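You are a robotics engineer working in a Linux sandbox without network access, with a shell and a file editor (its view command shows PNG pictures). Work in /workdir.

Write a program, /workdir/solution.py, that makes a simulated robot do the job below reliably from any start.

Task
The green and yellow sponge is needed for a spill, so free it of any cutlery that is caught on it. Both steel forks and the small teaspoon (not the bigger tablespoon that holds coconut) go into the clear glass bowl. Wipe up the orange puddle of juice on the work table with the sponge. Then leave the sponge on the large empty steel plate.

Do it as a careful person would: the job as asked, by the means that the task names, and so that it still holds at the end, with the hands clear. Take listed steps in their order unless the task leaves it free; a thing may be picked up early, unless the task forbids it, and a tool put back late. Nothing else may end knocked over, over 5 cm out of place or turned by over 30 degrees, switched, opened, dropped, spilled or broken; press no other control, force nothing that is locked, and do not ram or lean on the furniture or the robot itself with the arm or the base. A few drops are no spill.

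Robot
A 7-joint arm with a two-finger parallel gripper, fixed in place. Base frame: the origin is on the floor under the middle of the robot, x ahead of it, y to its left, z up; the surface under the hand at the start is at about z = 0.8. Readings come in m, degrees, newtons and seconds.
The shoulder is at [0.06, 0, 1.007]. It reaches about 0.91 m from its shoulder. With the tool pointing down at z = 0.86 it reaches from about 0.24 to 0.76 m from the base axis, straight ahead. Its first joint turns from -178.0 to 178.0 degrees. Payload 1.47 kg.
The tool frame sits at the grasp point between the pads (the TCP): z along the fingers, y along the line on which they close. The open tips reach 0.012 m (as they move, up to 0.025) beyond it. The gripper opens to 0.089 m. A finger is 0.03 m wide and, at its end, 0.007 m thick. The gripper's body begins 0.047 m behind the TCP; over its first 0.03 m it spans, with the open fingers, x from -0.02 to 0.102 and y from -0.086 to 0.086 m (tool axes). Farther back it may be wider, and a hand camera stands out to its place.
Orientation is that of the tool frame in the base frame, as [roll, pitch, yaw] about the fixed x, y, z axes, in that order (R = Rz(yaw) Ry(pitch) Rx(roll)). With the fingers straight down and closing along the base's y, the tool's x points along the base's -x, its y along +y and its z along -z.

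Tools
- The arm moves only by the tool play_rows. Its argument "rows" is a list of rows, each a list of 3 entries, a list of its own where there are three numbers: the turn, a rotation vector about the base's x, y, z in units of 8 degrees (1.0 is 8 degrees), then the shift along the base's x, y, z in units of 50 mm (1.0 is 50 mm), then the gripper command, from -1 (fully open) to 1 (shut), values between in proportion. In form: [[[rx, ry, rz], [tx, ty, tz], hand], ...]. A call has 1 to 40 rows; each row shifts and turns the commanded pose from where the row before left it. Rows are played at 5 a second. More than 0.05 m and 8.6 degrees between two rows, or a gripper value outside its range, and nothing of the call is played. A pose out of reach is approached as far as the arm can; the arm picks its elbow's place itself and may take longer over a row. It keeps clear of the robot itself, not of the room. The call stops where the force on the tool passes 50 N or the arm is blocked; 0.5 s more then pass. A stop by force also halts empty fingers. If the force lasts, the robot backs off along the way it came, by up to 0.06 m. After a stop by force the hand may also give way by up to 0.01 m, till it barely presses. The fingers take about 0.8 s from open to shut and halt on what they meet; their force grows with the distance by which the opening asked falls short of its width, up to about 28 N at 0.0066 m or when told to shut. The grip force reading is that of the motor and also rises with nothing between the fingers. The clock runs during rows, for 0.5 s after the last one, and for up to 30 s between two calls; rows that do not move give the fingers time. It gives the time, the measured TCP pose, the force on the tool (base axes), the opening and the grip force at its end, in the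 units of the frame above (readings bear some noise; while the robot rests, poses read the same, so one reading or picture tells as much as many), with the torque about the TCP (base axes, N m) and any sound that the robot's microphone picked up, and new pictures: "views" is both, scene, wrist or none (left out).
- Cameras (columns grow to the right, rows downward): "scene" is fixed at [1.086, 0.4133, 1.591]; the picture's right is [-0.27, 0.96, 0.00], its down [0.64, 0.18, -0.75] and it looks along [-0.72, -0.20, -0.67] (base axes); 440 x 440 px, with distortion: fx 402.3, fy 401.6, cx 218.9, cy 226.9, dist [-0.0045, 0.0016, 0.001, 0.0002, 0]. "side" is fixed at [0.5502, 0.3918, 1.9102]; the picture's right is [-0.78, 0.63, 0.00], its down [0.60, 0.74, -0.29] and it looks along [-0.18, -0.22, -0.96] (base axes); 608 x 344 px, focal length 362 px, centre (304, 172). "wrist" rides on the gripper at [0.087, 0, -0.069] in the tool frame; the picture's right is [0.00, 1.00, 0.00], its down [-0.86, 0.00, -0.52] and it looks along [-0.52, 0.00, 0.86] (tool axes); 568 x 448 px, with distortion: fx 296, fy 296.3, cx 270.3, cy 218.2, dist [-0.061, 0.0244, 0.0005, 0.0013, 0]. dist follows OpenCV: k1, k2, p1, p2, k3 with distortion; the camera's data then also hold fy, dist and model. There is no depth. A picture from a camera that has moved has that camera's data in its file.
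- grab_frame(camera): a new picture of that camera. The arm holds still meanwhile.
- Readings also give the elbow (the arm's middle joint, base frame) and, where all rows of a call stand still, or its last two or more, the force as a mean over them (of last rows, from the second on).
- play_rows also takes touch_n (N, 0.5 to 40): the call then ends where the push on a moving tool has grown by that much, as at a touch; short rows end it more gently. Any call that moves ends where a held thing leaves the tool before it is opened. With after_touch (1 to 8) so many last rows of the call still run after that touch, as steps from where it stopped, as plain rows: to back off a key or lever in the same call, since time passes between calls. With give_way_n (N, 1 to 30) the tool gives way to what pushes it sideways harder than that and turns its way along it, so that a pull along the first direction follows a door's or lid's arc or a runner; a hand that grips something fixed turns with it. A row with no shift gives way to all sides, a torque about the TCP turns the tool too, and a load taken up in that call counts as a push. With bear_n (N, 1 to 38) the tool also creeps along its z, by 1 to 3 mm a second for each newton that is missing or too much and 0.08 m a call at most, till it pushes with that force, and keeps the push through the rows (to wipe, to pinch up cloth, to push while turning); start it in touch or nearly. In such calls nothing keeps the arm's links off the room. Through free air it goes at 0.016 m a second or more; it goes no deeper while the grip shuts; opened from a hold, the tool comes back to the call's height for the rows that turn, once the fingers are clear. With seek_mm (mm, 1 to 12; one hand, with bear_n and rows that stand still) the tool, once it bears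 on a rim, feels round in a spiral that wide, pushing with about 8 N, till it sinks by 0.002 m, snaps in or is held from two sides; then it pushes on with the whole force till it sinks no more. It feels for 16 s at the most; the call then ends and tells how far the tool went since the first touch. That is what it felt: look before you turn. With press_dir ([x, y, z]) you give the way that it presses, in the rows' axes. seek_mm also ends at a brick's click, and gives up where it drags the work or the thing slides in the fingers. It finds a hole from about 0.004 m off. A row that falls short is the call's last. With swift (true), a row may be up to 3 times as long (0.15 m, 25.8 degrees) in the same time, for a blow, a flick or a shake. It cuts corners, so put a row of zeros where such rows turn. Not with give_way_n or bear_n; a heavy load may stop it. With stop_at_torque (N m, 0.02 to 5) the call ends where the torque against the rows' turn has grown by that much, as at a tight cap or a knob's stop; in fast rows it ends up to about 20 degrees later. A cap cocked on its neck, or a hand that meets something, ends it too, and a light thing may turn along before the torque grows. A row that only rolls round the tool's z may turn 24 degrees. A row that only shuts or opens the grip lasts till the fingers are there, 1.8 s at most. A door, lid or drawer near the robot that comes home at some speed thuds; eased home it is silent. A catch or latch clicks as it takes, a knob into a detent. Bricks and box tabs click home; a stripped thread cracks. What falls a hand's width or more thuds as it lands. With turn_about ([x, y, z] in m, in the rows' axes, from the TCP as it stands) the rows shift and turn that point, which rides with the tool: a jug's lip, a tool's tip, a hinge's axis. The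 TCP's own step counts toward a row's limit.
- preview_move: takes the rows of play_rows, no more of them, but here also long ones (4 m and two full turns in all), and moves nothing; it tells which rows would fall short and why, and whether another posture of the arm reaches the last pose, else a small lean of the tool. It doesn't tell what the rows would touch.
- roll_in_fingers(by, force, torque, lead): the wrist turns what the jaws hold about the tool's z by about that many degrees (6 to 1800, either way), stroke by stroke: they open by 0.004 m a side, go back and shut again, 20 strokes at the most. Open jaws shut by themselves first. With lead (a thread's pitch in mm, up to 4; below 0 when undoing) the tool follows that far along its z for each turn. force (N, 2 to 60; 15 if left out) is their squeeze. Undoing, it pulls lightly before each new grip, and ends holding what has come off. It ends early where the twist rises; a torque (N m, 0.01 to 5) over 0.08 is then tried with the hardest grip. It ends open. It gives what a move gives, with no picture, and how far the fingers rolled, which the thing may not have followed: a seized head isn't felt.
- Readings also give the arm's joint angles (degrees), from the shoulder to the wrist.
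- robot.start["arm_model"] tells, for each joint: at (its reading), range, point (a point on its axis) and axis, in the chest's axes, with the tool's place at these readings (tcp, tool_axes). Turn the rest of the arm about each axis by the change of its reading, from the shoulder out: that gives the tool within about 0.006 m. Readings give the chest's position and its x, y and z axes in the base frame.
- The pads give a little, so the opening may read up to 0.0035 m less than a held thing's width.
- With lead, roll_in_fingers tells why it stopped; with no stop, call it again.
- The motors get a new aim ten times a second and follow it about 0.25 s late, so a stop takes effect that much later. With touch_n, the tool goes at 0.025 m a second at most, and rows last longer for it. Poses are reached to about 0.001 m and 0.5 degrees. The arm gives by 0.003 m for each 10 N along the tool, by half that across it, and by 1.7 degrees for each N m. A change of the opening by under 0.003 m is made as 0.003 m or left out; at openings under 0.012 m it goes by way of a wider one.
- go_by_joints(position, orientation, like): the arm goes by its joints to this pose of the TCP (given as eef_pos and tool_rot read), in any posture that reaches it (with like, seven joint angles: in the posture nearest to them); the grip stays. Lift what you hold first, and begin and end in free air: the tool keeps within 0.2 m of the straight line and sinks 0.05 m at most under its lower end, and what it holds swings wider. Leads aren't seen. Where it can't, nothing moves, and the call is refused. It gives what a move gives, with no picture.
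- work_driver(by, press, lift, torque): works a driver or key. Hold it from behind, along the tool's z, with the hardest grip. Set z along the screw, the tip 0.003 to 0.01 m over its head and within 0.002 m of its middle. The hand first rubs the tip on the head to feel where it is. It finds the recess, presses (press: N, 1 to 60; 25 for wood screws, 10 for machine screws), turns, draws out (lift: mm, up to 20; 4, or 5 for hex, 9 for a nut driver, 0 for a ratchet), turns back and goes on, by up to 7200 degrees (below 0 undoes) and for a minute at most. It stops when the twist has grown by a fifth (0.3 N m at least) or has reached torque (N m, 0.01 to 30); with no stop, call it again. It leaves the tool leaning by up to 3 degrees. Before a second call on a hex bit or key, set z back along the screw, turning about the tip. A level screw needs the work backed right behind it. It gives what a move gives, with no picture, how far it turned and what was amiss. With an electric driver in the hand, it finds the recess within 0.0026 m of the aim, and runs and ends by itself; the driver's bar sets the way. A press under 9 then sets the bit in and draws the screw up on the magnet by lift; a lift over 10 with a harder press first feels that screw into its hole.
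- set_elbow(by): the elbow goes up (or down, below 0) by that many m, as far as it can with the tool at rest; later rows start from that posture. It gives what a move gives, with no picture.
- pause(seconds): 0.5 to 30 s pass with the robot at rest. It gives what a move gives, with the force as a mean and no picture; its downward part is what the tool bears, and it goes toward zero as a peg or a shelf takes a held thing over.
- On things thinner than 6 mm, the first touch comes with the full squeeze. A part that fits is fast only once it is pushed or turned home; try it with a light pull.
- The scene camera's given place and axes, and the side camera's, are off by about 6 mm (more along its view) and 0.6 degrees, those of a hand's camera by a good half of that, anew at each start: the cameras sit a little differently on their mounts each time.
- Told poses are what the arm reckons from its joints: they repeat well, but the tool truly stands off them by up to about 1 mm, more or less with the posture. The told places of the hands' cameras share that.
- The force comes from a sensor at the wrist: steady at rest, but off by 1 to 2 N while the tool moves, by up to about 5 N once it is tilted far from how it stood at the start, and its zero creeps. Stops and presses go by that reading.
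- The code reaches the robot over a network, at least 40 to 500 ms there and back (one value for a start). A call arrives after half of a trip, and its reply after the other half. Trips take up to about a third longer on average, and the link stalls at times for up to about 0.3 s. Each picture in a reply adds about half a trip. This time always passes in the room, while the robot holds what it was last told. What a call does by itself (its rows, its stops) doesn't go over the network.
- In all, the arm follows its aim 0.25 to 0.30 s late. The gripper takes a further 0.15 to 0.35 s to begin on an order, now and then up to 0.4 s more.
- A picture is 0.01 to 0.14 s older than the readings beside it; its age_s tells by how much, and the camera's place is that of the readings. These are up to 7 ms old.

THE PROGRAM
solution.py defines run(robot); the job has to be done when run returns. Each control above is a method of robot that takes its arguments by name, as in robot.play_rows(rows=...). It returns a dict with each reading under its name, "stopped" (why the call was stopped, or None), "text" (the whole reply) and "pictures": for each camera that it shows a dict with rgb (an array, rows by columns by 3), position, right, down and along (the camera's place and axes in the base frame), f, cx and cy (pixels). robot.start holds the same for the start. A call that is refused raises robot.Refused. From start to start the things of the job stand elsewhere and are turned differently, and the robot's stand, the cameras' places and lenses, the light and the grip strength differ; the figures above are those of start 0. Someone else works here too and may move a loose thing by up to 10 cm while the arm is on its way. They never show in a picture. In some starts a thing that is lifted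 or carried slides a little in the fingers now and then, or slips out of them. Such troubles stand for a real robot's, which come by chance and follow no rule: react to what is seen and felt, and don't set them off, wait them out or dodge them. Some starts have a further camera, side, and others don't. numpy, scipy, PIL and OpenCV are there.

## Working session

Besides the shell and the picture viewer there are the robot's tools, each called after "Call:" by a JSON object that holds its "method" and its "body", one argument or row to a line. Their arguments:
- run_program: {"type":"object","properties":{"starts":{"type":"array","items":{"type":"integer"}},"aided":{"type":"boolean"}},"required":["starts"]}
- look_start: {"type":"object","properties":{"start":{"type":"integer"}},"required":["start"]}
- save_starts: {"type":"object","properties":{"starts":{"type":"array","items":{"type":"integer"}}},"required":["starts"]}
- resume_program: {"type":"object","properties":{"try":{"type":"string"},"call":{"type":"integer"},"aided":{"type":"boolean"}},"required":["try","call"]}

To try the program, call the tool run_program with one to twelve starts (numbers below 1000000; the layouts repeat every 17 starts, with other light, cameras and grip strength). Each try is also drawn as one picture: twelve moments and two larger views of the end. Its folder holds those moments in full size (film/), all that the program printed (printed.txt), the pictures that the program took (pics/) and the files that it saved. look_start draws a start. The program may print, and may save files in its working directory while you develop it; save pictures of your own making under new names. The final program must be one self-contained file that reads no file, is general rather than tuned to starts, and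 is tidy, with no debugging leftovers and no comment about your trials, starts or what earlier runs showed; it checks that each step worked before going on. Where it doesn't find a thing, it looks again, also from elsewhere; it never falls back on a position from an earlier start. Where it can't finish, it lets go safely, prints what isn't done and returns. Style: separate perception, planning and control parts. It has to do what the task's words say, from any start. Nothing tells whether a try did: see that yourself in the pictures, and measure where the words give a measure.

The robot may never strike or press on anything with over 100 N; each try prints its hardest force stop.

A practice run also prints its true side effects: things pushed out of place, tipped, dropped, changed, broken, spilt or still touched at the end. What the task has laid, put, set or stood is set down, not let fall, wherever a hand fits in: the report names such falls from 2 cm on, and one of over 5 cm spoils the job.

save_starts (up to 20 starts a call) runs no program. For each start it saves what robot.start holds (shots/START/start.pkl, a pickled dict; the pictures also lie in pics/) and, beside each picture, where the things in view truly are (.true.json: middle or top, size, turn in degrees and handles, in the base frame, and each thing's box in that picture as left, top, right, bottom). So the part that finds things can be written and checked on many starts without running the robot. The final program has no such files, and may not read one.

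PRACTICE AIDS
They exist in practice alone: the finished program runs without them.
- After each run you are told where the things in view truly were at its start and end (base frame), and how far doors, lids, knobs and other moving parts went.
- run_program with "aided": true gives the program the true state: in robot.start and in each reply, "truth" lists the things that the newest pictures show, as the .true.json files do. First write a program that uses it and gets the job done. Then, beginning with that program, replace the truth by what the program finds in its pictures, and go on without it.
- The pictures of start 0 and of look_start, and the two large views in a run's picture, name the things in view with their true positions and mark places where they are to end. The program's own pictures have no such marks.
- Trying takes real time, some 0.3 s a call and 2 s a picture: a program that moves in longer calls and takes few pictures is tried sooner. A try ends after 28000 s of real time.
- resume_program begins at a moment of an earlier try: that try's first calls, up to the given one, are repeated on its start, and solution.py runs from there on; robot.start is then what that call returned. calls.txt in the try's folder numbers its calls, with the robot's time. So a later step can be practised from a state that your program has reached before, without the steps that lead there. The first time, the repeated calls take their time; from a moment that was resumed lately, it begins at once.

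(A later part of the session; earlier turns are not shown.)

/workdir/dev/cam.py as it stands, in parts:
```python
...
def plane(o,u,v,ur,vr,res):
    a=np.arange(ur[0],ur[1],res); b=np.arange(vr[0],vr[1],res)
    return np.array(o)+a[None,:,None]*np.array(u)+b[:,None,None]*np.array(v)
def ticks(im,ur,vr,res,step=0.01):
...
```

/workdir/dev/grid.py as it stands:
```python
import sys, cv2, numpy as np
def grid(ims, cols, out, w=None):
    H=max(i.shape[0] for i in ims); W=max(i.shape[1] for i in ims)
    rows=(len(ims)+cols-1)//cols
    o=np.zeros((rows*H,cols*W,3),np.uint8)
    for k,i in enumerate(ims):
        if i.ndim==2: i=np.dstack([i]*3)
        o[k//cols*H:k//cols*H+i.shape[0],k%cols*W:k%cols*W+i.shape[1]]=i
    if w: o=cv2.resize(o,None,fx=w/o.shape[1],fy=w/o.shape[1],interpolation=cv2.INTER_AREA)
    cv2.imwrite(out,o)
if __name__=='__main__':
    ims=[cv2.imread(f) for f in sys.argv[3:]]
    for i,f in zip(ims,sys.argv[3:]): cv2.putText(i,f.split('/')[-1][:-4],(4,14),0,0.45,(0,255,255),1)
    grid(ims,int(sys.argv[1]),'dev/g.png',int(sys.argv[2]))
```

```bash
cd /workdir; grep -A14 '== fork1 0' runs/007_start2/log.txt | cut -c1-130; for s in 2 3 9; do echo "## $s"; grep -E '^ +[0-9]+ (gripped|lifted|over|in|placed|released) ' runs/007_start$s/log.txt | grep -v MOVED | cut -c1-90 | awk '{$1="";print}' | head -18; done; grep -E 'sponge \[' runs/007_start9/log.txt | tail -7 | cut -c1-100
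```

```text
== fork1 0
     31 low fork1 [0.299, 0.403, 0.811] 47.0 0 tool [-94.  -1.  29.] 
touch t 129.0 [0.2349, 0.3357, 0.8252] [227.  -0.  -0.] F [-0.1, 0.2, 0.5] T [-0.01, 0.0, -0.01] w 0.0265 0.1 stopped in row 16: t
grip t 131.6 [0.2355, 0.3364, 0.8276] [227.  -0.  -0.] F [0.1, 0.3, 3.9] T [-0.01, 0.01, -0.01] w 0.0 16.2  []
     32 gripped fork1 [0.306, 0.398, 0.813] 43.0 2 tool [-93.  -9.  15.] 
lift t 133.6 [0.2346, 0.3348, 0.8669] [227.  -0.  -0.] F [-0.1, 0.0, 0.2] T [0.0, -0.01, -0.01] w 0.0 16.3  []
== fork1 1
touch t 147.8 [0.295, 0.3869, 0.8252] [223.  -0.   0.] F [0.3, -0.1, 0.7] T [0.0, 0.03, -0.01] w 0.0259 0.1 stopped in row 16: the
grip t 150.2 [0.2948, 0.3871, 0.8263] [223.  -0.   0.] F [0.3, 0.2, 0.3] T [0.0, 0.05, -0.01] w 0.0089 21.8  []
lift t 152.2 [0.2942, 0.3875, 0.8674] [223.  -0.   0.] F [0.4, 0.3, -0.4] T [-0.05, 0.06, -0.01] w 0.0089 21.8  []
     38 lifted fork1 [0.305, 0.398, 0.852] 43.0 0 tool [-15.   0.  15.] 
over t 161.3 [0.594, -0.0124, 0.999] [34. 33. -0.] F [0.3, 0.6, -0.3] T [-0.07, 0.03, -0.03] w 0.0089 21.9  []
     39 over fork1 [0.591, -0.015, 0.978] -145.0 33 tool [-15.   0.  15.] 
     40 in fork1 [0.592, -0.015, 0.895] -145.0 33 tool [-15.   0.  15.] 
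touch 0.886 t 170.1 [0.5959, -0.0122, 0.8857] [35. 33. -0.] F [0.2, 0.1, -0.2] T [0.0, 0.04, 0.0] w 0.0089 22.4 stopped in row 17:
## 2
 lifted fork0 [0.33, 0.297, 0.878] -45.0 7 tool [-15. 0. 19.]
 over fork0 [0.592, -0.055, 0.975] 138.0 36 tool [-16. 0. 19.]
 in fork0 [0.59, -0.055, 0.892] 138.0 36 tool [-16. 1. 20.]
 placed fork0 [0.591, -0.055, 0.862] 138.0 35 tool [-16. -0. 19.]
 released fork0 [0.593, -0.06, 0.858] 140.0 38 tool [-13. 2. 26.]
 lifted teaspoon [0.305, 0.273, 0.878] -51.0 10 tool [-14. 0. 20.]
 over teaspoon [0.587, -0.033, 0.975] 175.0 28 tool [-15. 0. 20.]
 in teaspoon [0.586, -0.035, 0.863] 174.0 28 tool [-15. -0. 19.]
 placed teaspoon [0.586, -0.035, 0.838] 174.0 28 tool [-15. 0. 20.]
 released teaspoon [0.582, -0.032, 0.834] 180.0 25 tool [-21. -3. 22.]
 gripped fork1 [0.306, 0.398, 0.813] 43.0 2 tool [-93. -9. 15.]
 lifted fork1 [0.305, 0.398, 0.852] 43.0 0 tool [-15. 0. 15.]
 over fork1 [0.591, -0.015, 0.978] -145.0 33 tool [-15. 0. 15.]
 in fork1 [0.592, -0.015, 0.895] -145.0 33 tool [-15. 0. 15.]
 placed fork1 [0.592, -0.015, 0.867] -145.0 30 tool [-14. 0. 13.]
 released fork1 [0.589, -0.016, 0.863] -147.0 31 tool [-19. -1. 15.]
## 3
 gripped fork0 [0.368, 0.336, 0.835] -50.0 75 tool [-16. 4. 23.]
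 lifted fork0 [0.367, 0.335, 0.874] -50.0 78 tool [-16. 3. 23.]
 over fork0 [0.641, 0.167, 0.971] 154.0 84 tool [-15. -1. 23.]
 in fork0 [0.641, 0.167, 0.887] 154.0 85 tool [-16. -0. 23.]
 placed fork0 [0.641, 0.168, 0.863] 154.0 89 tool [-16. -0. 24.]
 released fork0 [0.642, 0.165, 0.858] 158.0 38 tool [-18. 2. 29.]
 gripped teaspoon [0.339, 0.303, 0.838] -46.0 3 tool [-15. 3. 19.]
 lifted teaspoon [0.338, 0.302, 0.878] -46.0 3 tool [-15. 2. 18.]
 over teaspoon [0.629, 0.187, 0.977] -162.0 27 tool [-13. -0. 18.]
 in teaspoon [0.629, 0.187, 0.864] -162.0 27 tool [-12. -0. 19.]
 placed teaspoon [0.628, 0.186, 0.84] -162.0 27 tool [-13. -0. 19.]
 released teaspoon [0.623, 0.185, 0.834] -159.0 24 tool [-21. -1. 22.]
 lifted fork1 [0.456, 0.261, 0.85] 47.0 0 tool [-16. -0. 15.]
 over fork1 [0.628, 0.208, 0.979] -124.0 34 tool [-12. 2. 16.]
 in fork1 [0.627, 0.206, 0.896] -124.0 34 tool [-13. 1. 16.]
 placed fork1 [0.627, 0.205, 0.865] -124.0 31 tool [-13. 2. 14.]
 released fork1 [0.625, 0.204, 0.863] -124.0 32 tool [-16. 1. 15.]
## 9
 lifted fork0 [0.401, 0.009, 0.833] -125.0 141 tool [-33. 8. 65.]
 lifted fork0 [0.4, 0.009, 0.875] -118.0 90 tool [-15. -1. 21.]
 over fork0 [0.283, -0.446, 0.974] 87.0 94 tool [-16. -2. 22.]
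 in fork0 [0.283, -0.445, 0.889] 87.0 93 tool [-16. -2. 22.]
 placed fork0 [0.283, -0.446, 0.864] 87.0 93 tool [-15. -3. 22.]
 released fork0 [0.285, -0.449, 0.858] 91.0 38 tool [-16. -5. 28.]
 lifted teaspoon [0.379, 0.023, 0.878] -106.0 12 tool [-15. 0. 19.]
 over teaspoon [0.297, -0.429, 0.976] 117.0 29 tool [-15. -1. 20.]
 in teaspoon [0.297, -0.429, 0.863] 117.0 29 tool [-15. -1. 20.]
 placed teaspoon [0.297, -0.429, 0.848] 117.0 29 tool [-15. -1. 19.]
 released teaspoon [0.291, -0.427, 0.834] 114.0 22 tool [-26. 4. 31.]
 lifted fork1 [0.471, -0.157, 0.851] 127.0 0 tool [-14. -1. 15.]
 over fork1 [0.317, -0.424, 0.98] 158.0 33 tool [-14. 1. 15.]
 in fork1 [0.315, -0.424, 0.896] 158.0 33 tool [-14. -0. 15.]
 placed fork1 [0.316, -0.423, 0.868] 158.0 31 tool [-14. -0. 14.]
 released fork1 [0.317, -0.425, 0.866] 159.0 32 tool [-14. 1. 16.]
     0 start sponge [0.37, 0.03, 0.816] None None tool [ 35. 254. 370.] 
     47 splift sponge [0.373, 0.03, 0.88] None None tool [-1. -0. 25.] 
     48 puddle sponge [0.351, 0.114, 0.946] None None tool [-1. -0. 25.] 
     50 plhover sponge [0.529, 0.284, 0.954] None None tool [-2. -0. 25.] 
     51 plnear sponge [0.528, 0.283, 0.865] None None tool [-2.  0. 25.] 
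     52 end sponge [0.528, 0.283, 0.82] None None tool [ -2.   0. 184.] 
```

```bash
cd /workdir; mkdir -p src; cat > src/a_head.py <<'E'
"""Clear the cutlery into the glass bowl, wipe up the juice, put the sponge on the steel plate.

Parts: models of the hand and the things, perception (pictures to places), planning (places to
hand poses), control (hand poses to robot calls) and the job that ties them together.
Lengths are in metres, angles in degrees, places in the base frame.
"""
import itertools
from dataclasses import dataclass, replace

import cv2
import numpy as np
from scipy import ndimage, optimize
from scipy.spatial.transform import Rotation

# ======================================================================================
# Geometry and models
# ======================================================================================

UP = np.array([0.0, 0.0, 1.0])
SHOULDER = np.array([0.06, 0.0, 1.007])
TABLE_Z = 0.8
FULLY_OPEN = 0.089
TOOL_DOWN = np.diag([1.0, -1.0, -1.0])


def unit(angle):
    """Level unit vector with this bearing."""
    return np.array([np.cos(np.radians(angle)), np.sin(np.radians(angle)), 0.0])


def wrap(angle, period=360.0):
    return (angle + period / 2) % period - period / 2


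def bearing(vector):
    return float(np.degrees(np.arctan2(vector[1], vector[0])))


def azimuth(point):
    return bearing(np.asarray(point)[:2] - SHOULDER[:2])


def apart(a, b):
    """Level distance between points."""
    return np.linalg.norm(np.asarray(a)[..., :2] - np.asarray(b)[..., :2], axis=-1)


def at_height(point, z):
    return np.array([point[0], point[1], z])


def attitude(heading, pitch=0.0, roll=0.0):
    """Tool axes: camera side toward heading, raised by pitch, then leaned about the heading."""
    return Rotation.from_euler("ZXY", [heading, roll, -pitch], degrees=True).as_matrix() @ TOOL_DOWN


def tip_reach(width):
    """How far the finger tips stand beyond the TCP at this opening."""
    return float(np.interp(width, [0.012, 0.025, 0.04, 0.06, FULLY_OPEN], [0.0253, 0.0252, 0.0243, 0.0213, 0.0125]))


def finger_corners(width, side):
    """Corners of one finger with its links, in the tool frame."""
    tiers = [(0.0, 0.008), (0.012, 0.014), (0.034, 0.015), (0.044, 0.032), (0.062, 0.052)]
    return [np.array([(x, side * (width / 2 + y), tip_reach(width) - back)
                      for x in (-0.016, 0.016) for y in (0.0, thick)]) for back, thick in tiers]

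E
cat > src/b_view.py <<'E'

# ======================================================================================
# Perception: cameras
# ======================================================================================

class Grid:
    """A level raster: columns along the bearing yaw, rows to the left of it."""

    def __init__(self, centre, size, cell, yaw=0.0):
        self.cell, self.yaw = cell, yaw
        self.axes = np.array([unit(yaw)[:2], unit(yaw + 90)[:2]])
        columns, rows = (int(round(s / cell)) | 1 for s in size)
        self.shape = (rows, columns)
        self.origin = np.asarray(centre)[:2] - np.array([columns // 2, rows // 2]) * cell @ self.axes

    def to_world(self, cells):
        return self.origin + np.asarray(cells, float) * self.cell @ self.axes

    def to_cells(self, points):
        return (np.asarray(points)[..., :2] - self.origin) @ self.axes.T / self.cell

    def points(self, z):
        rows, columns = np.indices(self.shape)
        return np.dstack([self.to_world(np.dstack([columns, rows])), np.broadcast_to(z, self.shape)])


def sample(image, pixels, outside=0):
    """Interpolated values of an image at (column, row) places of any array shape."""
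    pixels = np.asarray(pixels, np.float32)
    flat = pixels.reshape(-1, 2)
    padded = np.zeros((-(-len(flat) // 1024) * 1024, 2), np.float32)
    padded[:len(flat)] = flat
    values = cv2.remap(image, padded.reshape(-1, 1024, 2), None, cv2.INTER_LINEAR, borderValue=(outside,) * 4)
    return values.reshape(len(padded), -1)[:len(flat)].reshape(pixels.shape[:-1] + image.shape[2:])


def blur(image, sigma):
    return cv2.GaussianBlur(image, (0, 0), sigma)


class View:
    """One picture with its camera; for the hand camera, also the tool's pose and opening."""

    def __init__(self, picture, tool=None):
        self.rgb = np.ascontiguousarray(picture["rgb"], np.float32)
        self.told_place = np.array(picture["position"], float)
        self.told_axes = np.array([picture["right"], picture["down"], picture["along"]], float)
        self.place, self.axes = self.told_place, self.told_axes
        self.focal = np.array([picture["f"], picture.get("fy", picture["f"])], float)
        self.centre = np.array([picture["cx"], picture["cy"]], float)
        self.lens = np.array(picture.get("dist", np.zeros(5)), float)
        self.tool = tool
        self.usable = np.ones(self.rgb.shape[:2], np.float32)
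        self.usable[:2] = self.usable[-2:] = self.usable[:, :2] = self.usable[:, -2:] = 0
        if tool is not None:
            self._hide_hand(*tool)

    def _hide_hand(self, place, axes, width):
        hand = np.zeros(self.usable.shape, np.uint8)
        for side in (-1, 1):
            tiers = [self.project(place + corners @ axes.T) for corners in finger_corners(width, side)]
            for lower, upper in zip(tiers, tiers[1:]):
                cv2.fillConvexPoly(hand, cv2.convexHull(np.vstack([lower, upper]).astype(np.int32)), 1)
        hand[int(0.92 * len(hand)):] = 1
        self.usable[cv2.dilate(hand, np.ones((27, 27), np.uint8)) > 0] = 0

    def remount(self, error):
        """Correct the camera by its mounting error: a shift and a small turn in its own axes."""
        self.place = self.told_place + error[:3] @ self.told_axes
        self.axes = Rotation.from_rotvec(error[3:6]).as_matrix().T @ self.told_axes

    def project(self, points):
        local = (np.asarray(points, float) - self.place) @ self.axes.T
        depth = np.maximum(local[..., 2], 1e-3)
        x, y = np.clip(local[..., 0] / depth, -1.8, 1.8), np.clip(local[..., 1] / depth, -1.8, 1.8)
        k1, k2, p1, p2, k3 = self.lens
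        r2 = x * x + y * y
        gain = 1 + r2 * (k1 + r2 * (k2 + r2 * k3))
        bent = [x * gain + 2 * p1 * x * y + p2 * (r2 + 2 * x * x), y * gain + p1 * (r2 + 2 * y * y) + 2 * p2 * x * y]
        return np.stack(bent, -1) * self.focal + self.centre

    def rays(self, pixels):
        """Directions through these pixels, in the camera's axes."""
        matrix = np.array([[self.focal[0], 0, self.centre[0]], [0, self.focal[1], self.centre[1]], [0, 0, 1]])
        flat = cv2.undistortPoints(np.asarray(pixels, float).reshape(-1, 1, 2), matrix, self.lens).reshape(-1, 2)
        return np.column_stack([flat, np.ones(len(flat))])

    def meet(self, rays, z):
        """Where these rays meet the level plane at height z."""
        directions = rays @ self.axes
        return self.place + directions * (z - self.place[2]) / np.minimum(directions[:, 2:], -1e-3)

    def from_above(self, grid, z):
        """The picture redrawn on the grid at height z, and where it is valid."""
        pixels = self.project(grid.points(z)).astype(np.float32)
        return (cv2.remap(self.rgb, pixels, None, cv2.INTER_LINEAR, borderMode=cv2.BORDER_REPLICATE),
                cv2.remap(self.usable, pixels, None, cv2.INTER_LINEAR) > 0.99)

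    def sees(self, points):
        return sample(self.usable, self.project(points)) > 0.99


def grain(rgb, fine=0.8, coarse=4.0):
    """The fine texture of a picture, free of slow changes of light."""
    grey = rgb.mean(2)
    return blur(grey, fine) - blur(grey, coarse)


def table_matches(first, second, grid, half=12, search=9):
    """Rays of two views that meet the same bits of wood grain."""
    (a, a_valid), (b, b_valid) = first, second
    reach = half + search
    shared = cv2.erode((a_valid & b_valid).astype(np.uint8), np.ones((2 * reach + 1,) * 2, np.uint8),
                       borderValue=0)
    pairs = []
    for row, column in np.argwhere(shared[::20, ::20]) * 20:
        fit = cv2.matchTemplate(b[row - reach:row + reach + 1, column - reach:column + reach + 1],
                                a[row - half:row + half + 1, column - half:column + half + 1], cv2.TM_CCOEFF_NORMED)
        _, best, _, (u, v) = cv2.minMaxLoc(fit)
        if best > 0.7 and 0 < u < 2 * search and 0 < v < 2 * search:
            du = 0.5 * (fit[v, u + 1] - fit[v, u - 1]) / max(2 * best - fit[v, u + 1] - fit[v, u - 1], 1e-6)
            dv = 0.5 * (fit[v + 1, u] - fit[v - 1, u]) / max(2 * best - fit[v + 1, u] - fit[v - 1, u], 1e-6)
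            pairs.append([(column, row), (column + u - search + du, row + v - search + dv)])
    return grid.to_world(np.reshape(pairs, (-1, 2, 2)))


def calibrate(views, grid):
    """Mounting error of the hand camera, such that all views agree about the table's grain."""
    maps = [(grain(rgb), valid) for rgb, valid in (view.from_above(grid, TABLE_Z) for view in views)]
    ties = []
    for i, j in itertools.combinations(range(len(views)), 2):
        pairs = table_matches(maps[i], maps[j], grid)
        if len(pairs) >= 8:
            points = np.dstack([pairs, np.full((len(pairs), 2), TABLE_Z)])
            ties.append([(view, view.rays(view.project(points[:, k]))) for k, view in enumerate((views[i], views[j]))])
    spread = np.array([0.003] * 3 + [0.006] * 3)

    def misfit(scaled):
        for view in views:
            view.remount(scaled * spread)
        gaps = [(a.meet(a_rays, TABLE_Z) - b.meet(b_rays, TABLE_Z))[:, :2].ravel() for (a, a_rays), (b, b_rays) in ties]
        return np.concatenate([gap / 0.001 for gap in gaps] + [scaled])

    error = optimize.least_squares(misfit, np.zeros(6), loss="soft_l1").x * spread
    for view in views:
        view.remount(error)
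    return error

E
cat > dev/lib.py <<'E'
import sys, glob, pickle, time, os
sys.path.insert(0,'/workdir/dev')
from grid import grid as mosaic
src=''.join(open(f).read() for f in sorted(glob.glob('/workdir/src/*.py')))
exec(compile(src,'SRC','exec'))
def load(f, err=None):
    p=pickle.load(open(f,'rb'))
    v=View(p,(p['pos'],p['R'],p['width']) if p.get('cam','wrist')=='wrist' else None); v.truth=p.get('truth'); v.file=f
    if err is not None: v.remount(err)
    return v
def views(run,tag,err=None): return [load(f,err) for f in sorted(glob.glob(f'{run}/p*_{tag}.pkl'))]
def show(ims,cols,w=None): mosaic([np.clip(i,0,255).astype(np.uint8)[...,::-1] if i.ndim==3 else np.clip(i,0,255).astype(np.uint8) for i in ims],cols,'/workdir/dev/g.png',w)
def tru(v,name): return [t for t in (v.truth or []) if t['name']==name]
BIG=lambda: Grid((0.4,0.15),(1.1,1.7),0.002)
def cal(run):
    f=run+'/cal.npy'
    if not os.path.exists(f): np.save(f,calibrate(views(run,'survey'),BIG()))
    return np.load(f)
E
cat > dev/t2.py <<'E'
exec(open('dev/lib.py').read())
ims=[]
for run in sorted(glob.glob('runs/007*')):
    t=time.time(); vs=views(run,'survey'); e=calibrate(vs,BIG()); print(run,(e[:3]*1000).round(1),np.degrees(e[3:]).round(2),round(time.time()-t,1))
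    # check with fingers
    for tag in ('survey','lifted','sphover')[:1 if len(ims)>5 else 3]:
        v=views(run,tag,e)[-1]; im=v.rgb.copy(); im[v.usable==0]+=(50,0,0)
        P,R,w=v.tool
        for s in(-1,1):
            for c in v.project(P+finger_corners(w,s)[0]@R.T): cv2.circle(im,tuple(map(int,c)),1,(0,255,0),-1)
        ims.append(im)
show(ims[:8],4,2000)
E
python3 dev/t2.py
```

```text
runs/007_start1 [-3.5 -5.2  3.6] [-0.25 -0.26  0.24] 1.2
runs/007_start2 [-0.9 -2.2 -2.2] [ 0.17  0.33 -0.23] 1.0
runs/007_start3 [ 3.3 -3.3  0.7] [0.57 0.33 0.32] 1.1
runs/007_start6 [ 2.7 -2.7 -0.9] [ 0.   -0.09 -0.13] 1.0
runs/007_start8 [-3.1 -0.5  6.3] [-0.85  0.19 -0.41] 0.9
runs/007_start9 [ 1.3 -0.8 -4.9] [-0.19 -0.06  0.28] 0.9
```

View /workdir/dev/g.png

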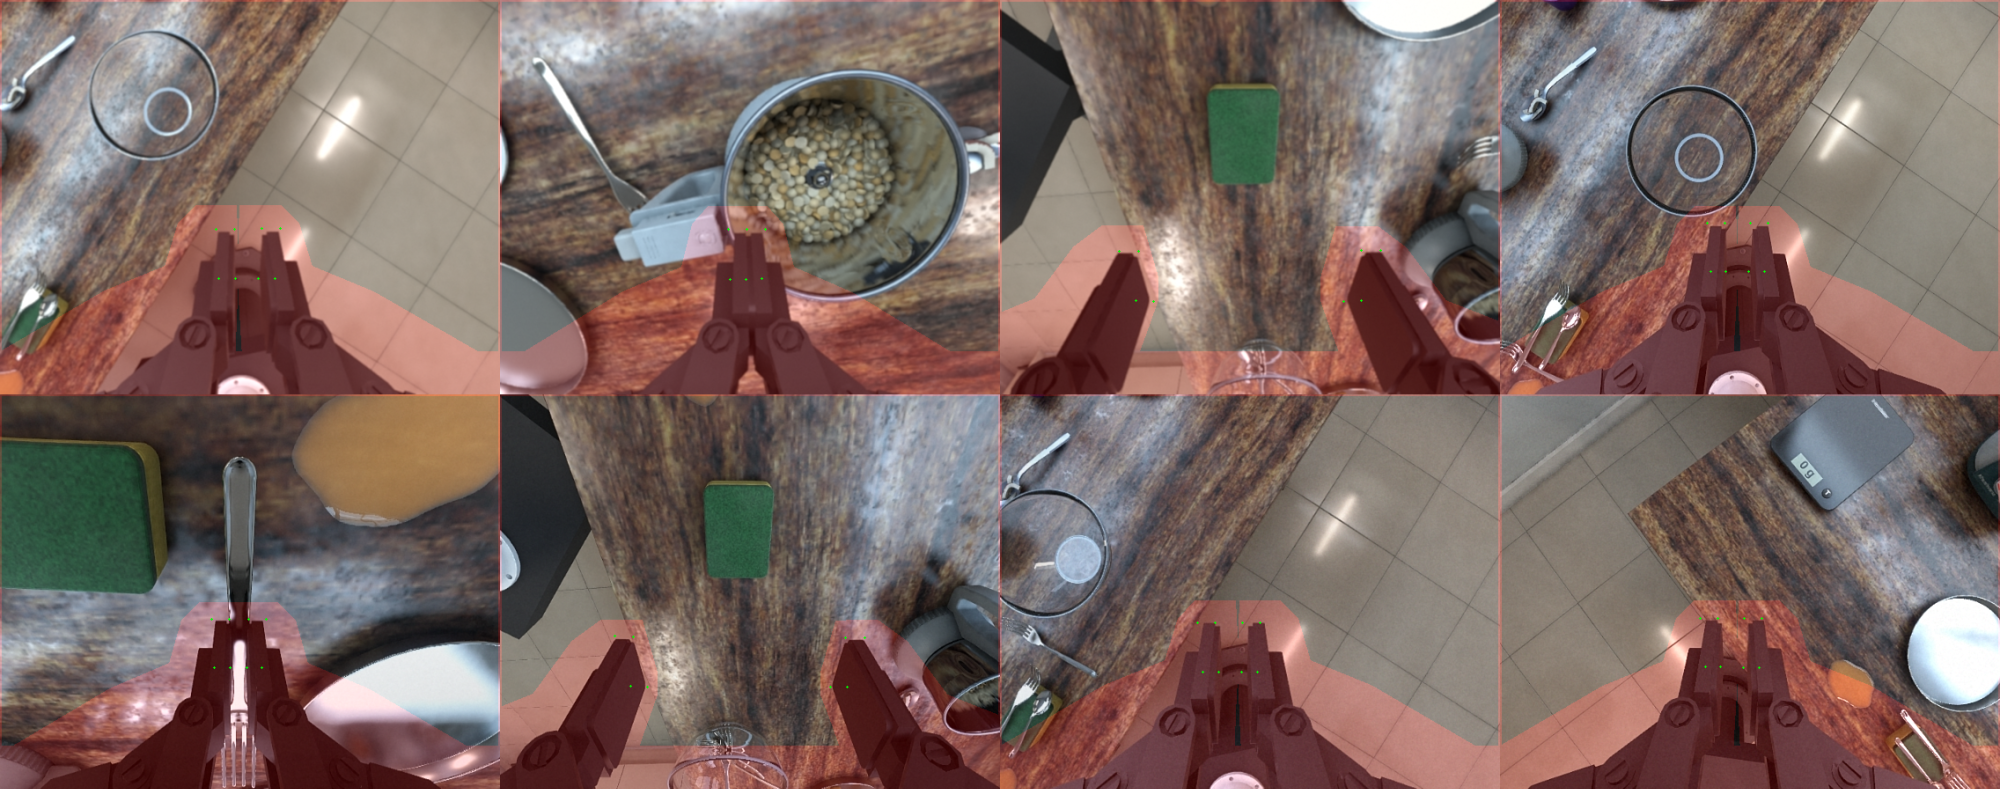

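```bash
cd /workdir; cat > dev/t2.py <<'E'
exec(open('dev/lib.py').read())
import cam
ims=[]
run='runs/007_start9'; e=cal(run)
for tag in ('survey','hover','sphover'):
    v=views(run,tag,e)[-1]; P,R,w=v.tool
    ur,vr,res=(-0.02,0.06),(-0.01,0.08),0.00016
    pts=cam.plane(P+R@[0.015,w/2,tip_reach(w)],R[:,1],-R[:,2],ur,vr,res)
    im=(255*(sample(v.rgb,v.project(pts))/255)**0.6).astype(np.uint8)
    for x in range(-20,60,10): cv2.line(im,(int((x/1000-ur[0])/res),0),(int((x/1000-ur[0])/res),999),(0,120,0),1)
    for x in range(-10,80,10): cv2.line(im,(0,int((x/1000-vr[0])/res)),(999,int((x/1000-vr[0])/res)),(0,120,0),1)
    ims.append(cam.ticks(im,ur,vr,res))
show(ims,3)
E
python3 dev/t2.py
```

```text
(no output)
```

View /workdir/dev/g.png

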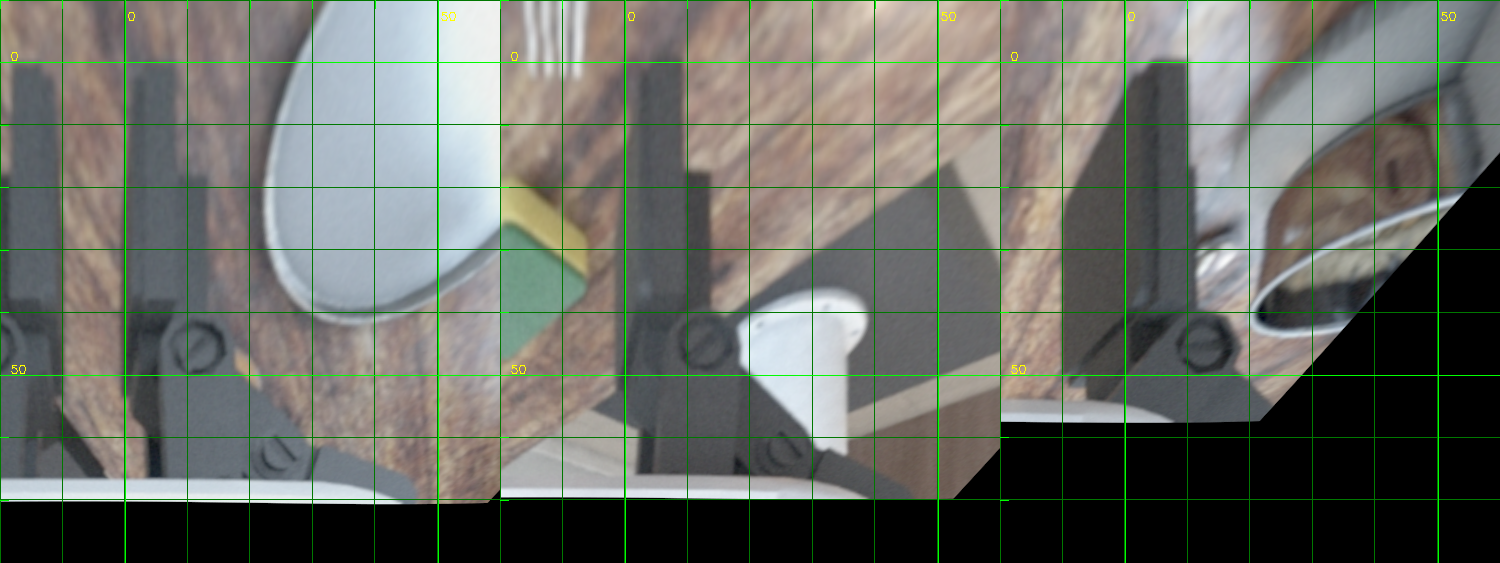

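```bash
cd /workdir; python3 - <<'E'
import re
p='src/a_head.py'; s=open(p).read()
s=s.replace("tiers = [(0.0, 0.008), (0.012, 0.014), (0.034, 0.015), (0.044, 0.032), (0.062, 0.052)]","tiers = [(0.0, 0.008), (0.016, 0.008), (0.018, 0.013), (0.039, 0.013), (0.06, 0.031), (0.068, 0.048)]")
s=s.replace("for x in (-0.016, 0.016)","for x in (-0.015, 0.015)")
open(p,'w').write(s)
p='src/b_view.py'; s=open(p).read()
a=s.index("        self.tool = tool\n"); b=s.index("    def project(self")
s=s[:a]+'''        self.tool = tool
        self.remount(np.zeros(6) if mounting is None else mounting)
        self.mask_hand()

    def remount(self, error):
        """Correct the camera by its mounting error: a shift and a small turn in its own axes."""
        self.place = self.told_place + error[:3] @ self.told_axes
        self.axes = Rotation.from_rotvec(error[3:]).as_matrix().T @ self.told_axes

    def mask_hand(self):
        """Mark the pixels that show the room and not the fingers."""
        hand = np.zeros(self.rgb.shape[:2], np.uint8)
        if self.tool is not None:
            place, axes, width = self.tool
            for side in (-1, 1):
                tiers = [self.project(place + corners @ axes.T) for corners in finger_corners(width, side)]
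                for lower, upper in zip(tiers, tiers[1:]):
                    cv2.fillConvexPoly(hand, cv2.convexHull(np.vstack([lower, upper]).astype(np.int32)), 1)
            hand[int(0.92 * len(hand)):] = 1
        self.usable = 1 - cv2.dilate(hand, np.ones((15, 15), np.uint8)).astype(np.float32)
        self.usable[:2] = self.usable[-2:] = self.usable[:, :2] = self.usable[:, -2:] = 0

'''+s[b:]
s=s.replace("def __init__(self, picture, tool=None):","def __init__(self, picture, tool=None, mounting=None):")
s=s.replace("        self.place, self.axes = self.told_place, self.told_axes\n","")
s=s.replace("        view.remount(error)\n    return error","        view.remount(error)\n        view.mask_hand()\n    return error")
open(p,'w').write(s)
p='dev/lib.py'; s=open(p).read()
s=s.replace("else None); v.truth","else None, err); v.truth").replace("    if err is not None: v.remount(err)\n","")
open(p,'w').write(s)
E
cat > dev/t2.py <<'E'
exec(open('dev/lib.py').read())
import warnings; warnings.simplefilter('ignore')
ims=[]
for run,c,yaw in (('runs/007_start1',(0.47,0.42),-45),('runs/007_start8',(0.55,-0.05),-90)):
    vs=views(run,'survey',cal(run)); g=Grid(c,(1.2,0.7),0.002,yaw)
    M=[v.from_above(g,0.8) for v in vs]
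    A=np.array([np.where(m[...,None],r,np.nan) for r,m in M])
    ims.append(np.nan_to_num(np.nanmedian(A,0)))
    W=np.array([np.where(m,(lambda b:(b[...,0]-b[...,2])/(b[...,0]+b[...,2]+20))(blur(r,0.8)),np.nan) for r,m in M])
    ims.append(np.nan_to_num(np.nanmax(W,0))*600+60)
    G=[grain(r,0.7,2.5) for r,m in M]; best=np.zeros(g.shape)
    for i,j in itertools.combinations(range(len(vs)),2):
        n=blur(G[i]*G[j],3)/np.sqrt(blur(G[i]**2,3)*blur(G[j]**2,3)+1)
        best=np.maximum(best,n*(M[i][1]&M[j][1]))
    ims.append(best**2*255)
show([i[::-1] for i in ims],3)
E
python3 dev/t2.py
```

```text
(no output)
```

View /workdir/dev/g.png

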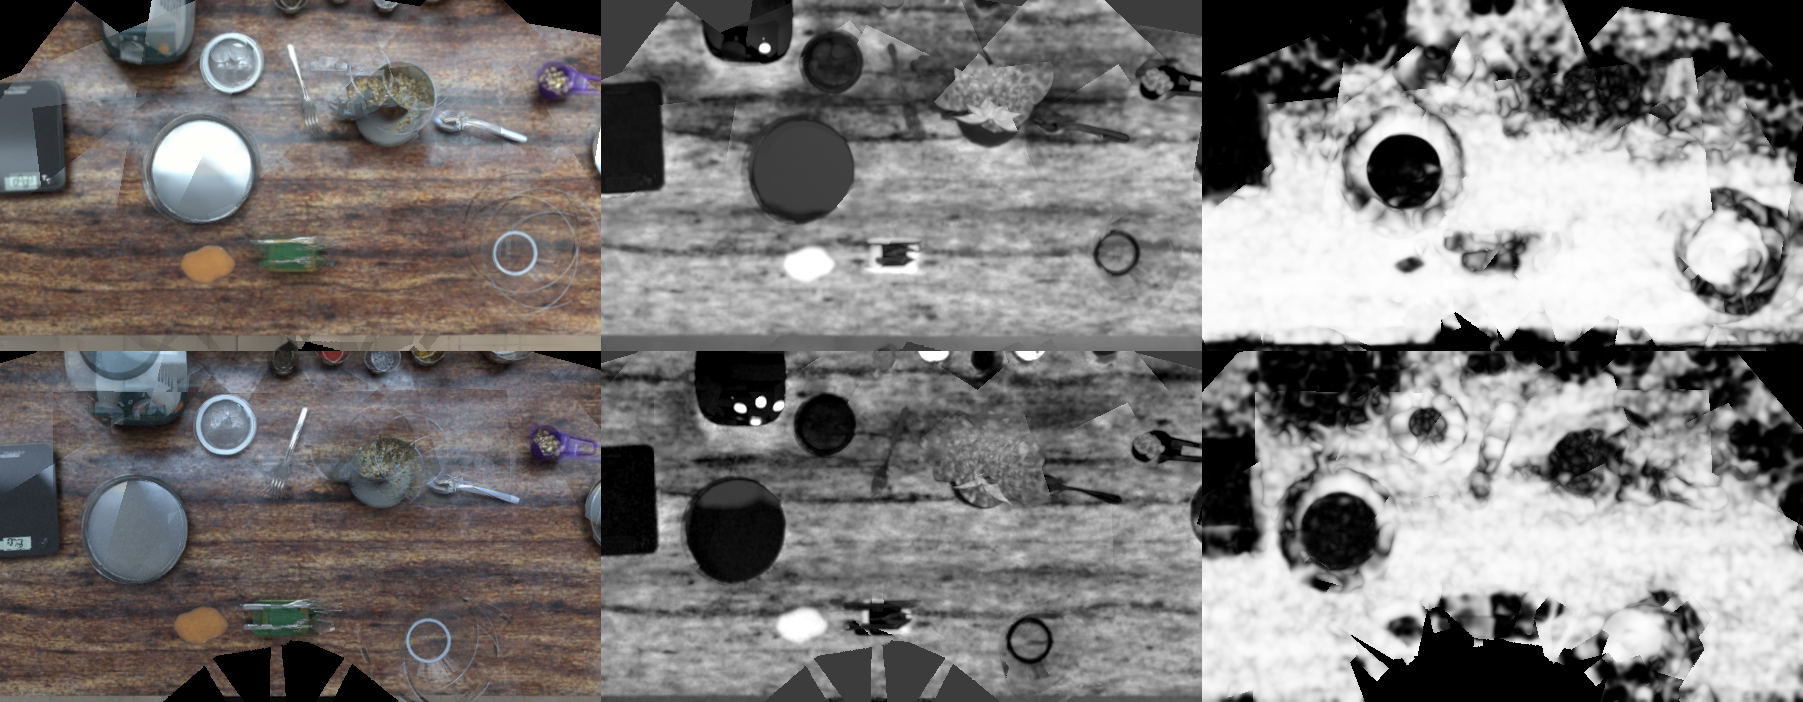

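```bash
cd /workdir; cat > src/a2_models.py <<'E'

@dataclass(frozen=True)
class Outline:
    """Edge marks of a thing; each row: along, across, height, bearing of the edge's normal, weight."""
    marks: np.ndarray

    def turned_over(self):
        marks = self.marks.copy()
        marks[:, 2] = marks[:, 2].max() - marks[:, 2]
        return Outline(marks)


def cutlery_outline(profile, tines=()):
    """Outline from rows of (along, half width, height) in mm, the handle's end first."""
    along, half, height = np.array(profile, float).T / 1000
    steps = np.concatenate([[0], np.cumsum(np.hypot(np.diff(along), np.diff(half)))])
    marks = []
    for step in np.arange(0.008, steps[-1] - 0.002, 0.008):
        s, w, h = (np.interp(step + np.array([-0.002, 0, 0.002]), steps, values) for values in (along, half, height))
        slope = bearing([s[2] - s[0], w[2] - w[0]])
        marks += [(s[1], side * w[1], h[1], side * (90 + slope), 1.0) for side in (-1, 1)]
    marks += [(s / 1000, t / 1000, h / 1000, 90.0, 0.6) for s, h in tines for t in (-8.9, -4.7, -2.1, 2.1, 4.7, 8.9)]
    marks.append((along[0], 0.0, height[0], 0.0, 2.0))
    for beyond in (0.009, 0.016):
        marks += [(along[0] - beyond, side * half[1], height[0], 90.0, -1.0) for side in (-1, 1)]
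    return Outline(np.array(marks))


def ring_outline(*rings):
    """Outline from circles given as (radius, height, weight)."""
    return Outline(np.array([(*(radius * unit(angle)[:2]), height, angle, weight)
                             for radius, height, weight in rings for angle in range(0, 360, 10)]))


@dataclass(frozen=True)
class Kind:
    """A kind of cutlery, and how it comes to rest in the bowl."""
    name: str
    outline: Outline
    length: float
    rest_radius: float = 0.0    # of its middle, from the bowl's axis
    rest_height: float = 0.0    # of its middle, over the table
    rest_slope: float = 0.0


SPOON_PROFILE = np.array([(-70, 0, 2), (-67, 4.2, 2), (-50, 4.2, 2), (-25, 3.3, 6), (0, 2.4, 10), (25, 2, 11),
                          (31, 9, 10), (39, 13.5, 9), (48, 14.5, 9), (57, 12.5, 9), (65, 7.5, 9), (70, 0, 9)])
FORK_PROFILE = np.array([(-97.5, 0, 2), (-94, 5.3, 2), (-70, 5.3, 2), (-50, 4.8, 4.5), (-25, 3.8, 8), (0, 2.7, 11),
                         (11, 2.5, 12), (19, 4.5, 12), (28, 9.5, 10), (36, 11.5, 8), (46, 11.7, 4), (58, 11.5, 2),
                         (70, 11.5, 4), (85, 11.5, 12), (97.5, 11.5, 21)])
FORK = Kind("fork", cutlery_outline(FORK_PROFILE, tines=[(56, 2), (70, 4), (85, 12)]), 0.195, 0.031, 0.064, 33.0)
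TEASPOON = Kind("teaspoon", cutlery_outline(SPOON_PROFILE), 0.14, 0.019, 0.036, 25.0)
TABLESPOON = Kind("tablespoon", cutlery_outline(SPOON_PROFILE * 1.42), 0.2)

BOWL_RADIUS, BOWL_HEIGHT = 0.0965, 0.089
BOWL = ring_outline((0.096, 0.087, 1), (0.093, 0.088, 1), (0.043, 0.002, 1), (0.037, 0.002, 1))
PLATE_RADIUS, PLATE_HEIGHT = 0.104, 0.019
PLATE = ring_outline((PLATE_RADIUS, 0.018, 1))
SPONGE_SIZE = np.array([0.09, 0.06, 0.032])

E
mv src/a_head.py src/a1_head.py
cat > src/c_edges.py <<'E'

# ======================================================================================
# Perception: things known by their outline
# ======================================================================================

EDGE_DIRECTIONS = 12
OPPONENT_COLOURS = np.array([[1 / 3, 1 / 3, 1 / 3], [1.0, 0.0, -1.0], [-0.7, 1.4, -0.7]], np.float32)


def edge_strength(rgb, cell):
    """For each direction, how much an edge across it stands out from its surroundings (about 0 to 1)."""
    colours = blur(rgb @ OPPONENT_COLOURS.T, 0.6)
    dx, dy = (cv2.Sobel(colours, cv2.CV_32F, *order, ksize=1) for order in ((1, 0), (0, 1)))
    offsets = np.moveaxis(np.indices((13, 13))[::-1] - 6, 0, -1)
    length = min(0.003 / cell, 3.0)
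    layers = []
    for k in range(EDGE_DIRECTIONS):
        normal, tangent = (unit(180 * k / EDGE_DIRECTIONS + turn)[:2] for turn in (0, 90))
        streak = np.exp(-0.5 * ((offsets @ normal / 0.5) ** 2 + (offsets @ tangent / length) ** 2))
        step = cv2.filter2D(cv2.addWeighted(dx, normal[0], dy, normal[1], 0), -1, streak / streak.sum())
        size = np.sqrt(cv2.transform(step * step, np.ones((1, 3))))
        span = int(0.04 / cell) | 1
        usual = cv2.blur(size, (span, span)) + 2
        layers.append((size - usual) / (size + usual))
    return 2 * np.array(layers)


class Edges:
    """Edges of several views on one grid, for any height."""
    LEVEL = 0.004

    def __init__(self, views, grid):
        self.views, self.grid, self.levels = views, grid, {}

    def at(self, z):
        level = round((z - TABLE_Z) / self.LEVEL)
        if level not in self.levels:
            self.levels[level] = self._fuse(TABLE_Z + level * self.LEVEL)
        return self.levels[level]

    def _fuse(self, z):
        total = np.zeros((EDGE_DIRECTIONS, *self.grid.shape), np.float32)
        weights = np.zeros(self.grid.shape, np.float32)
        points = self.grid.points(z)
        for view in self.views:
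            rgb, valid = view.from_above(self.grid, z)
            if valid.any():
                x, y, width, height = cv2.boundingRect(valid.astype(np.uint8))
                part = np.s_[y:y + height, x:x + width]
                steepness = (view.place[2] - z) / np.linalg.norm(points[part] - view.place, axis=2)
                weight = (valid[part] * steepness ** 4).astype(np.float32)
                total[(slice(None), *part)] += weight * edge_strength(rgb[part], self.grid.cell)
                weights[part] += weight
        return total / np.maximum(weights, 1e-6)

    def fit(self, outline, base, yaw):
        """How well the outline fits, for each cell as its middle, on a support at height base."""
        rows, columns = self.grid.shape
        score = np.zeros((rows, columns), np.float32)
        turn = yaw - self.grid.yaw
        shifts = np.rint(outline.marks[:, :2] @ np.array([unit(turn)[:2], unit(turn + 90)[:2]]) / self.grid.cell)
        for (du, dv), (_, _, height, normal, weight) in zip(shifts.astype(int), outline.marks):
            if abs(du) < columns and abs(dv) < rows:
                layer = self.at(base + height)[round((normal + turn) * EDGE_DIRECTIONS / 180) % EDGE_DIRECTIONS]
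                target = score[max(-dv, 0):rows - max(dv, 0), max(-du, 0):columns - max(du, 0)]
                cv2.scaleAdd(layer[max(dv, 0):rows + min(dv, 0), max(du, 0):columns + min(du, 0)], weight, target, target)
        return score / np.maximum(outline.marks[:, 4], 0).sum()

    def search(self, outline, base, yaws=(0.0,), count=1, spacing=0.03, allowed=None):
        """The best (score, place, yaw) of an outline, at most one within each spacing."""
        best = np.full(self.grid.shape, -1, np.float32)
        best_yaw = np.zeros(self.grid.shape, np.float32)
        for yaw in yaws:
            score = self.fit(outline, base, yaw)
            best_yaw[score > best] = yaw
            np.maximum(best, score, best)
        if allowed is not None:
            best[~allowed] = -1
        found = []
        for _ in range(count):
            _, score, _, cell = cv2.minMaxLoc(best)
            found.append((score, at_height(self.grid.to_world(cell), base), float(best_yaw[cell[::-1]])))
            cv2.circle(best, cell, int(spacing / self.grid.cell), -1, -1)
        return found

E
cat > dev/t3.py <<'E'
exec(open('dev/lib.py').read())
def alltruth(vs,name):
    o={}
    for v in vs:
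        for t in tru(v,name): o[tuple(t['centre'])]=t
    return list(o.values())
def label(vs,p,yaw):
    b=min([(apart(t['centre'],p),n,t) for n in('fork','teaspoon','tablespoon','glass mixing bowl','draining plate') for t in alltruth(vs,n)],key=lambda x:x[0])
    return '%s:%dmm/%d'%(b[1][:4],b[0]*1000,wrap(yaw-b[2]['yaw'])) if b[0]<0.05 else '-'
if __name__=='__main__':
  for run in sorted(glob.glob(sys.argv[1])):
    vs=views(run,'survey',cal(run)); t=time.time()
    sp=alltruth(vs,'sponge')[0]['centre']; az=azimuth(sp)
    g=Grid(unit(az)*0.52,(0.8,1.5),0.002,az); E=Edges(vs,g); print(run)
    for n,o in(('bowl',BOWL),('plate',PLATE)):
        print('  ',n,[('%.2f'%s,label(vs,p,0).split('/')[0]) for s,p,y in E.search(o,0.8,count=3)])
    print('  ','fork',[('%.2f'%s,label(vs,p,y)) for s,p,y in E.search(FORK.outline,0.8,np.arange(0,360,3),count=6)])
    E=Edges(vs,Grid(sp,(0.35,0.35),0.0015))
    for k in(FORK,TEASPOON): print('  on',k.name,[('%.2f'%s,label(vs,p,y)) for s,p,y in E.search(k.outline,0.83,np.arange(0,360,3),count=3,spacing=0.015)])
    print('  ',round(time.time()-t,1),'s')
E
python3 dev/t3.py 'runs/007*' | tr -d "'()[],"; python3 -c "
exec(open('dev/lib.py').read()); print([tru(v,'tablespoon') for v in views('runs/007_start8','survey') if tru(v,'tablespoon')][0])"
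```

```text
runs/007_start1
   bowl 0.56 glas:0mm 0.03 - 0.03 -
   plate 0.59 drai:3mm 0.16 - 0.11 -
   fork 0.42 fork:5mm/-1 0.25 - 0.23 tabl:4mm/-178 0.19 - 0.19 - 0.18 -
  on fork 0.48 fork:1mm/0 0.15 teas:2mm/3 0.14 fork:14mm/0
  on teaspoon 0.73 teas:1mm/0 0.38 fork:2mm/0 0.30 fork:28mm/6
   20.6 s
runs/007_start2
   bowl 0.69 glas:0mm 0.02 - 0.02 -
   plate 0.64 drai:3mm 0.13 - 0.10 -
   fork 0.44 fork:1mm/-2 0.32 tabl:4mm/-178 0.21 - 0.20 - 0.19 - 0.17 -
  on fork 0.49 fork:0mm/0 0.21 fork:15mm/0 0.17 teas:5mm/3
  on teaspoon 0.71 teas:1mm/0 0.43 fork:1mm/0 0.30 fork:44mm/177
   19.7 s
runs/007_start3
   bowl 0.62 glas:2mm 0.04 - 0.03 -
   plate 0.58 drai:1mm 0.11 - 0.09 -
   fork 0.50 fork:3mm/-1 0.29 tabl:4mm/179 0.19 - 0.17 - 0.16 - 0.16 -
  on fork 0.55 fork:2mm/0 0.18 fork:18mm/0 0.17 fork:14mm/0
  on teaspoon 0.79 teas:2mm/0 0.35 fork:2mm/0 0.32 fork:24mm/3
   20.1 s
runs/007_start6
   bowl 0.64 glas:1mm 0.03 - 0.03 -
   plate 0.66 drai:2mm 0.16 - 0.12 -
   fork 0.56 fork:2mm/-1 0.31 tabl:6mm/179 0.21 - 0.18 - 0.17 - 0.17 -
  on fork 0.55 fork:1mm/0 0.19 fork:15mm/0 0.17 fork:17mm/0
  on teaspoon 0.76 teas:1mm/0 0.36 fork:3mm/3 0.32 -
   20.7 s
runs/007_start8
   bowl 0.76 glas:1mm 0.03 - 0.03 -
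   plate 0.65 drai:3mm 0.07 - 0.06 -
   fork 0.51 fork:0mm/-1 0.35 tabl:8mm/-178 0.25 - 0.20 - 0.19 - 0.18 -
  on fork 0.59 fork:1mm/0 0.24 fork:15mm/0 0.17 teas:13mm/3
  on teaspoon 0.75 teas:1mm/0 0.41 fork:1mm/0 0.34 fork:25mm/0
   20.9 s
runs/007_start9
   bowl 0.58 glas:1mm 0.02 - 0.02 -
   plate 0.49 drai:3mm 0.08 - 0.06 -
   fork 0.38 fork:1mm/0 0.31 tabl:5mm/-178 0.24 - 0.17 - 0.16 - 0.15 -
  on fork 0.49 fork:1mm/0 0.24 teas:30mm/0 0.21 teas:4mm/0
  on teaspoon 0.69 teas:0mm/0 0.33 fork:24mm/0 0.33 fork:45mm/177
   20.5 s
[{'name': 'tablespoon', 'centre': [0.621, -0.395, 0.809], 'size': [0.19, 0.04, 0.018], 'yaw': -101.0, 'tilt': 0, 'foot_top_z': [0.8, 0.818]}]
```

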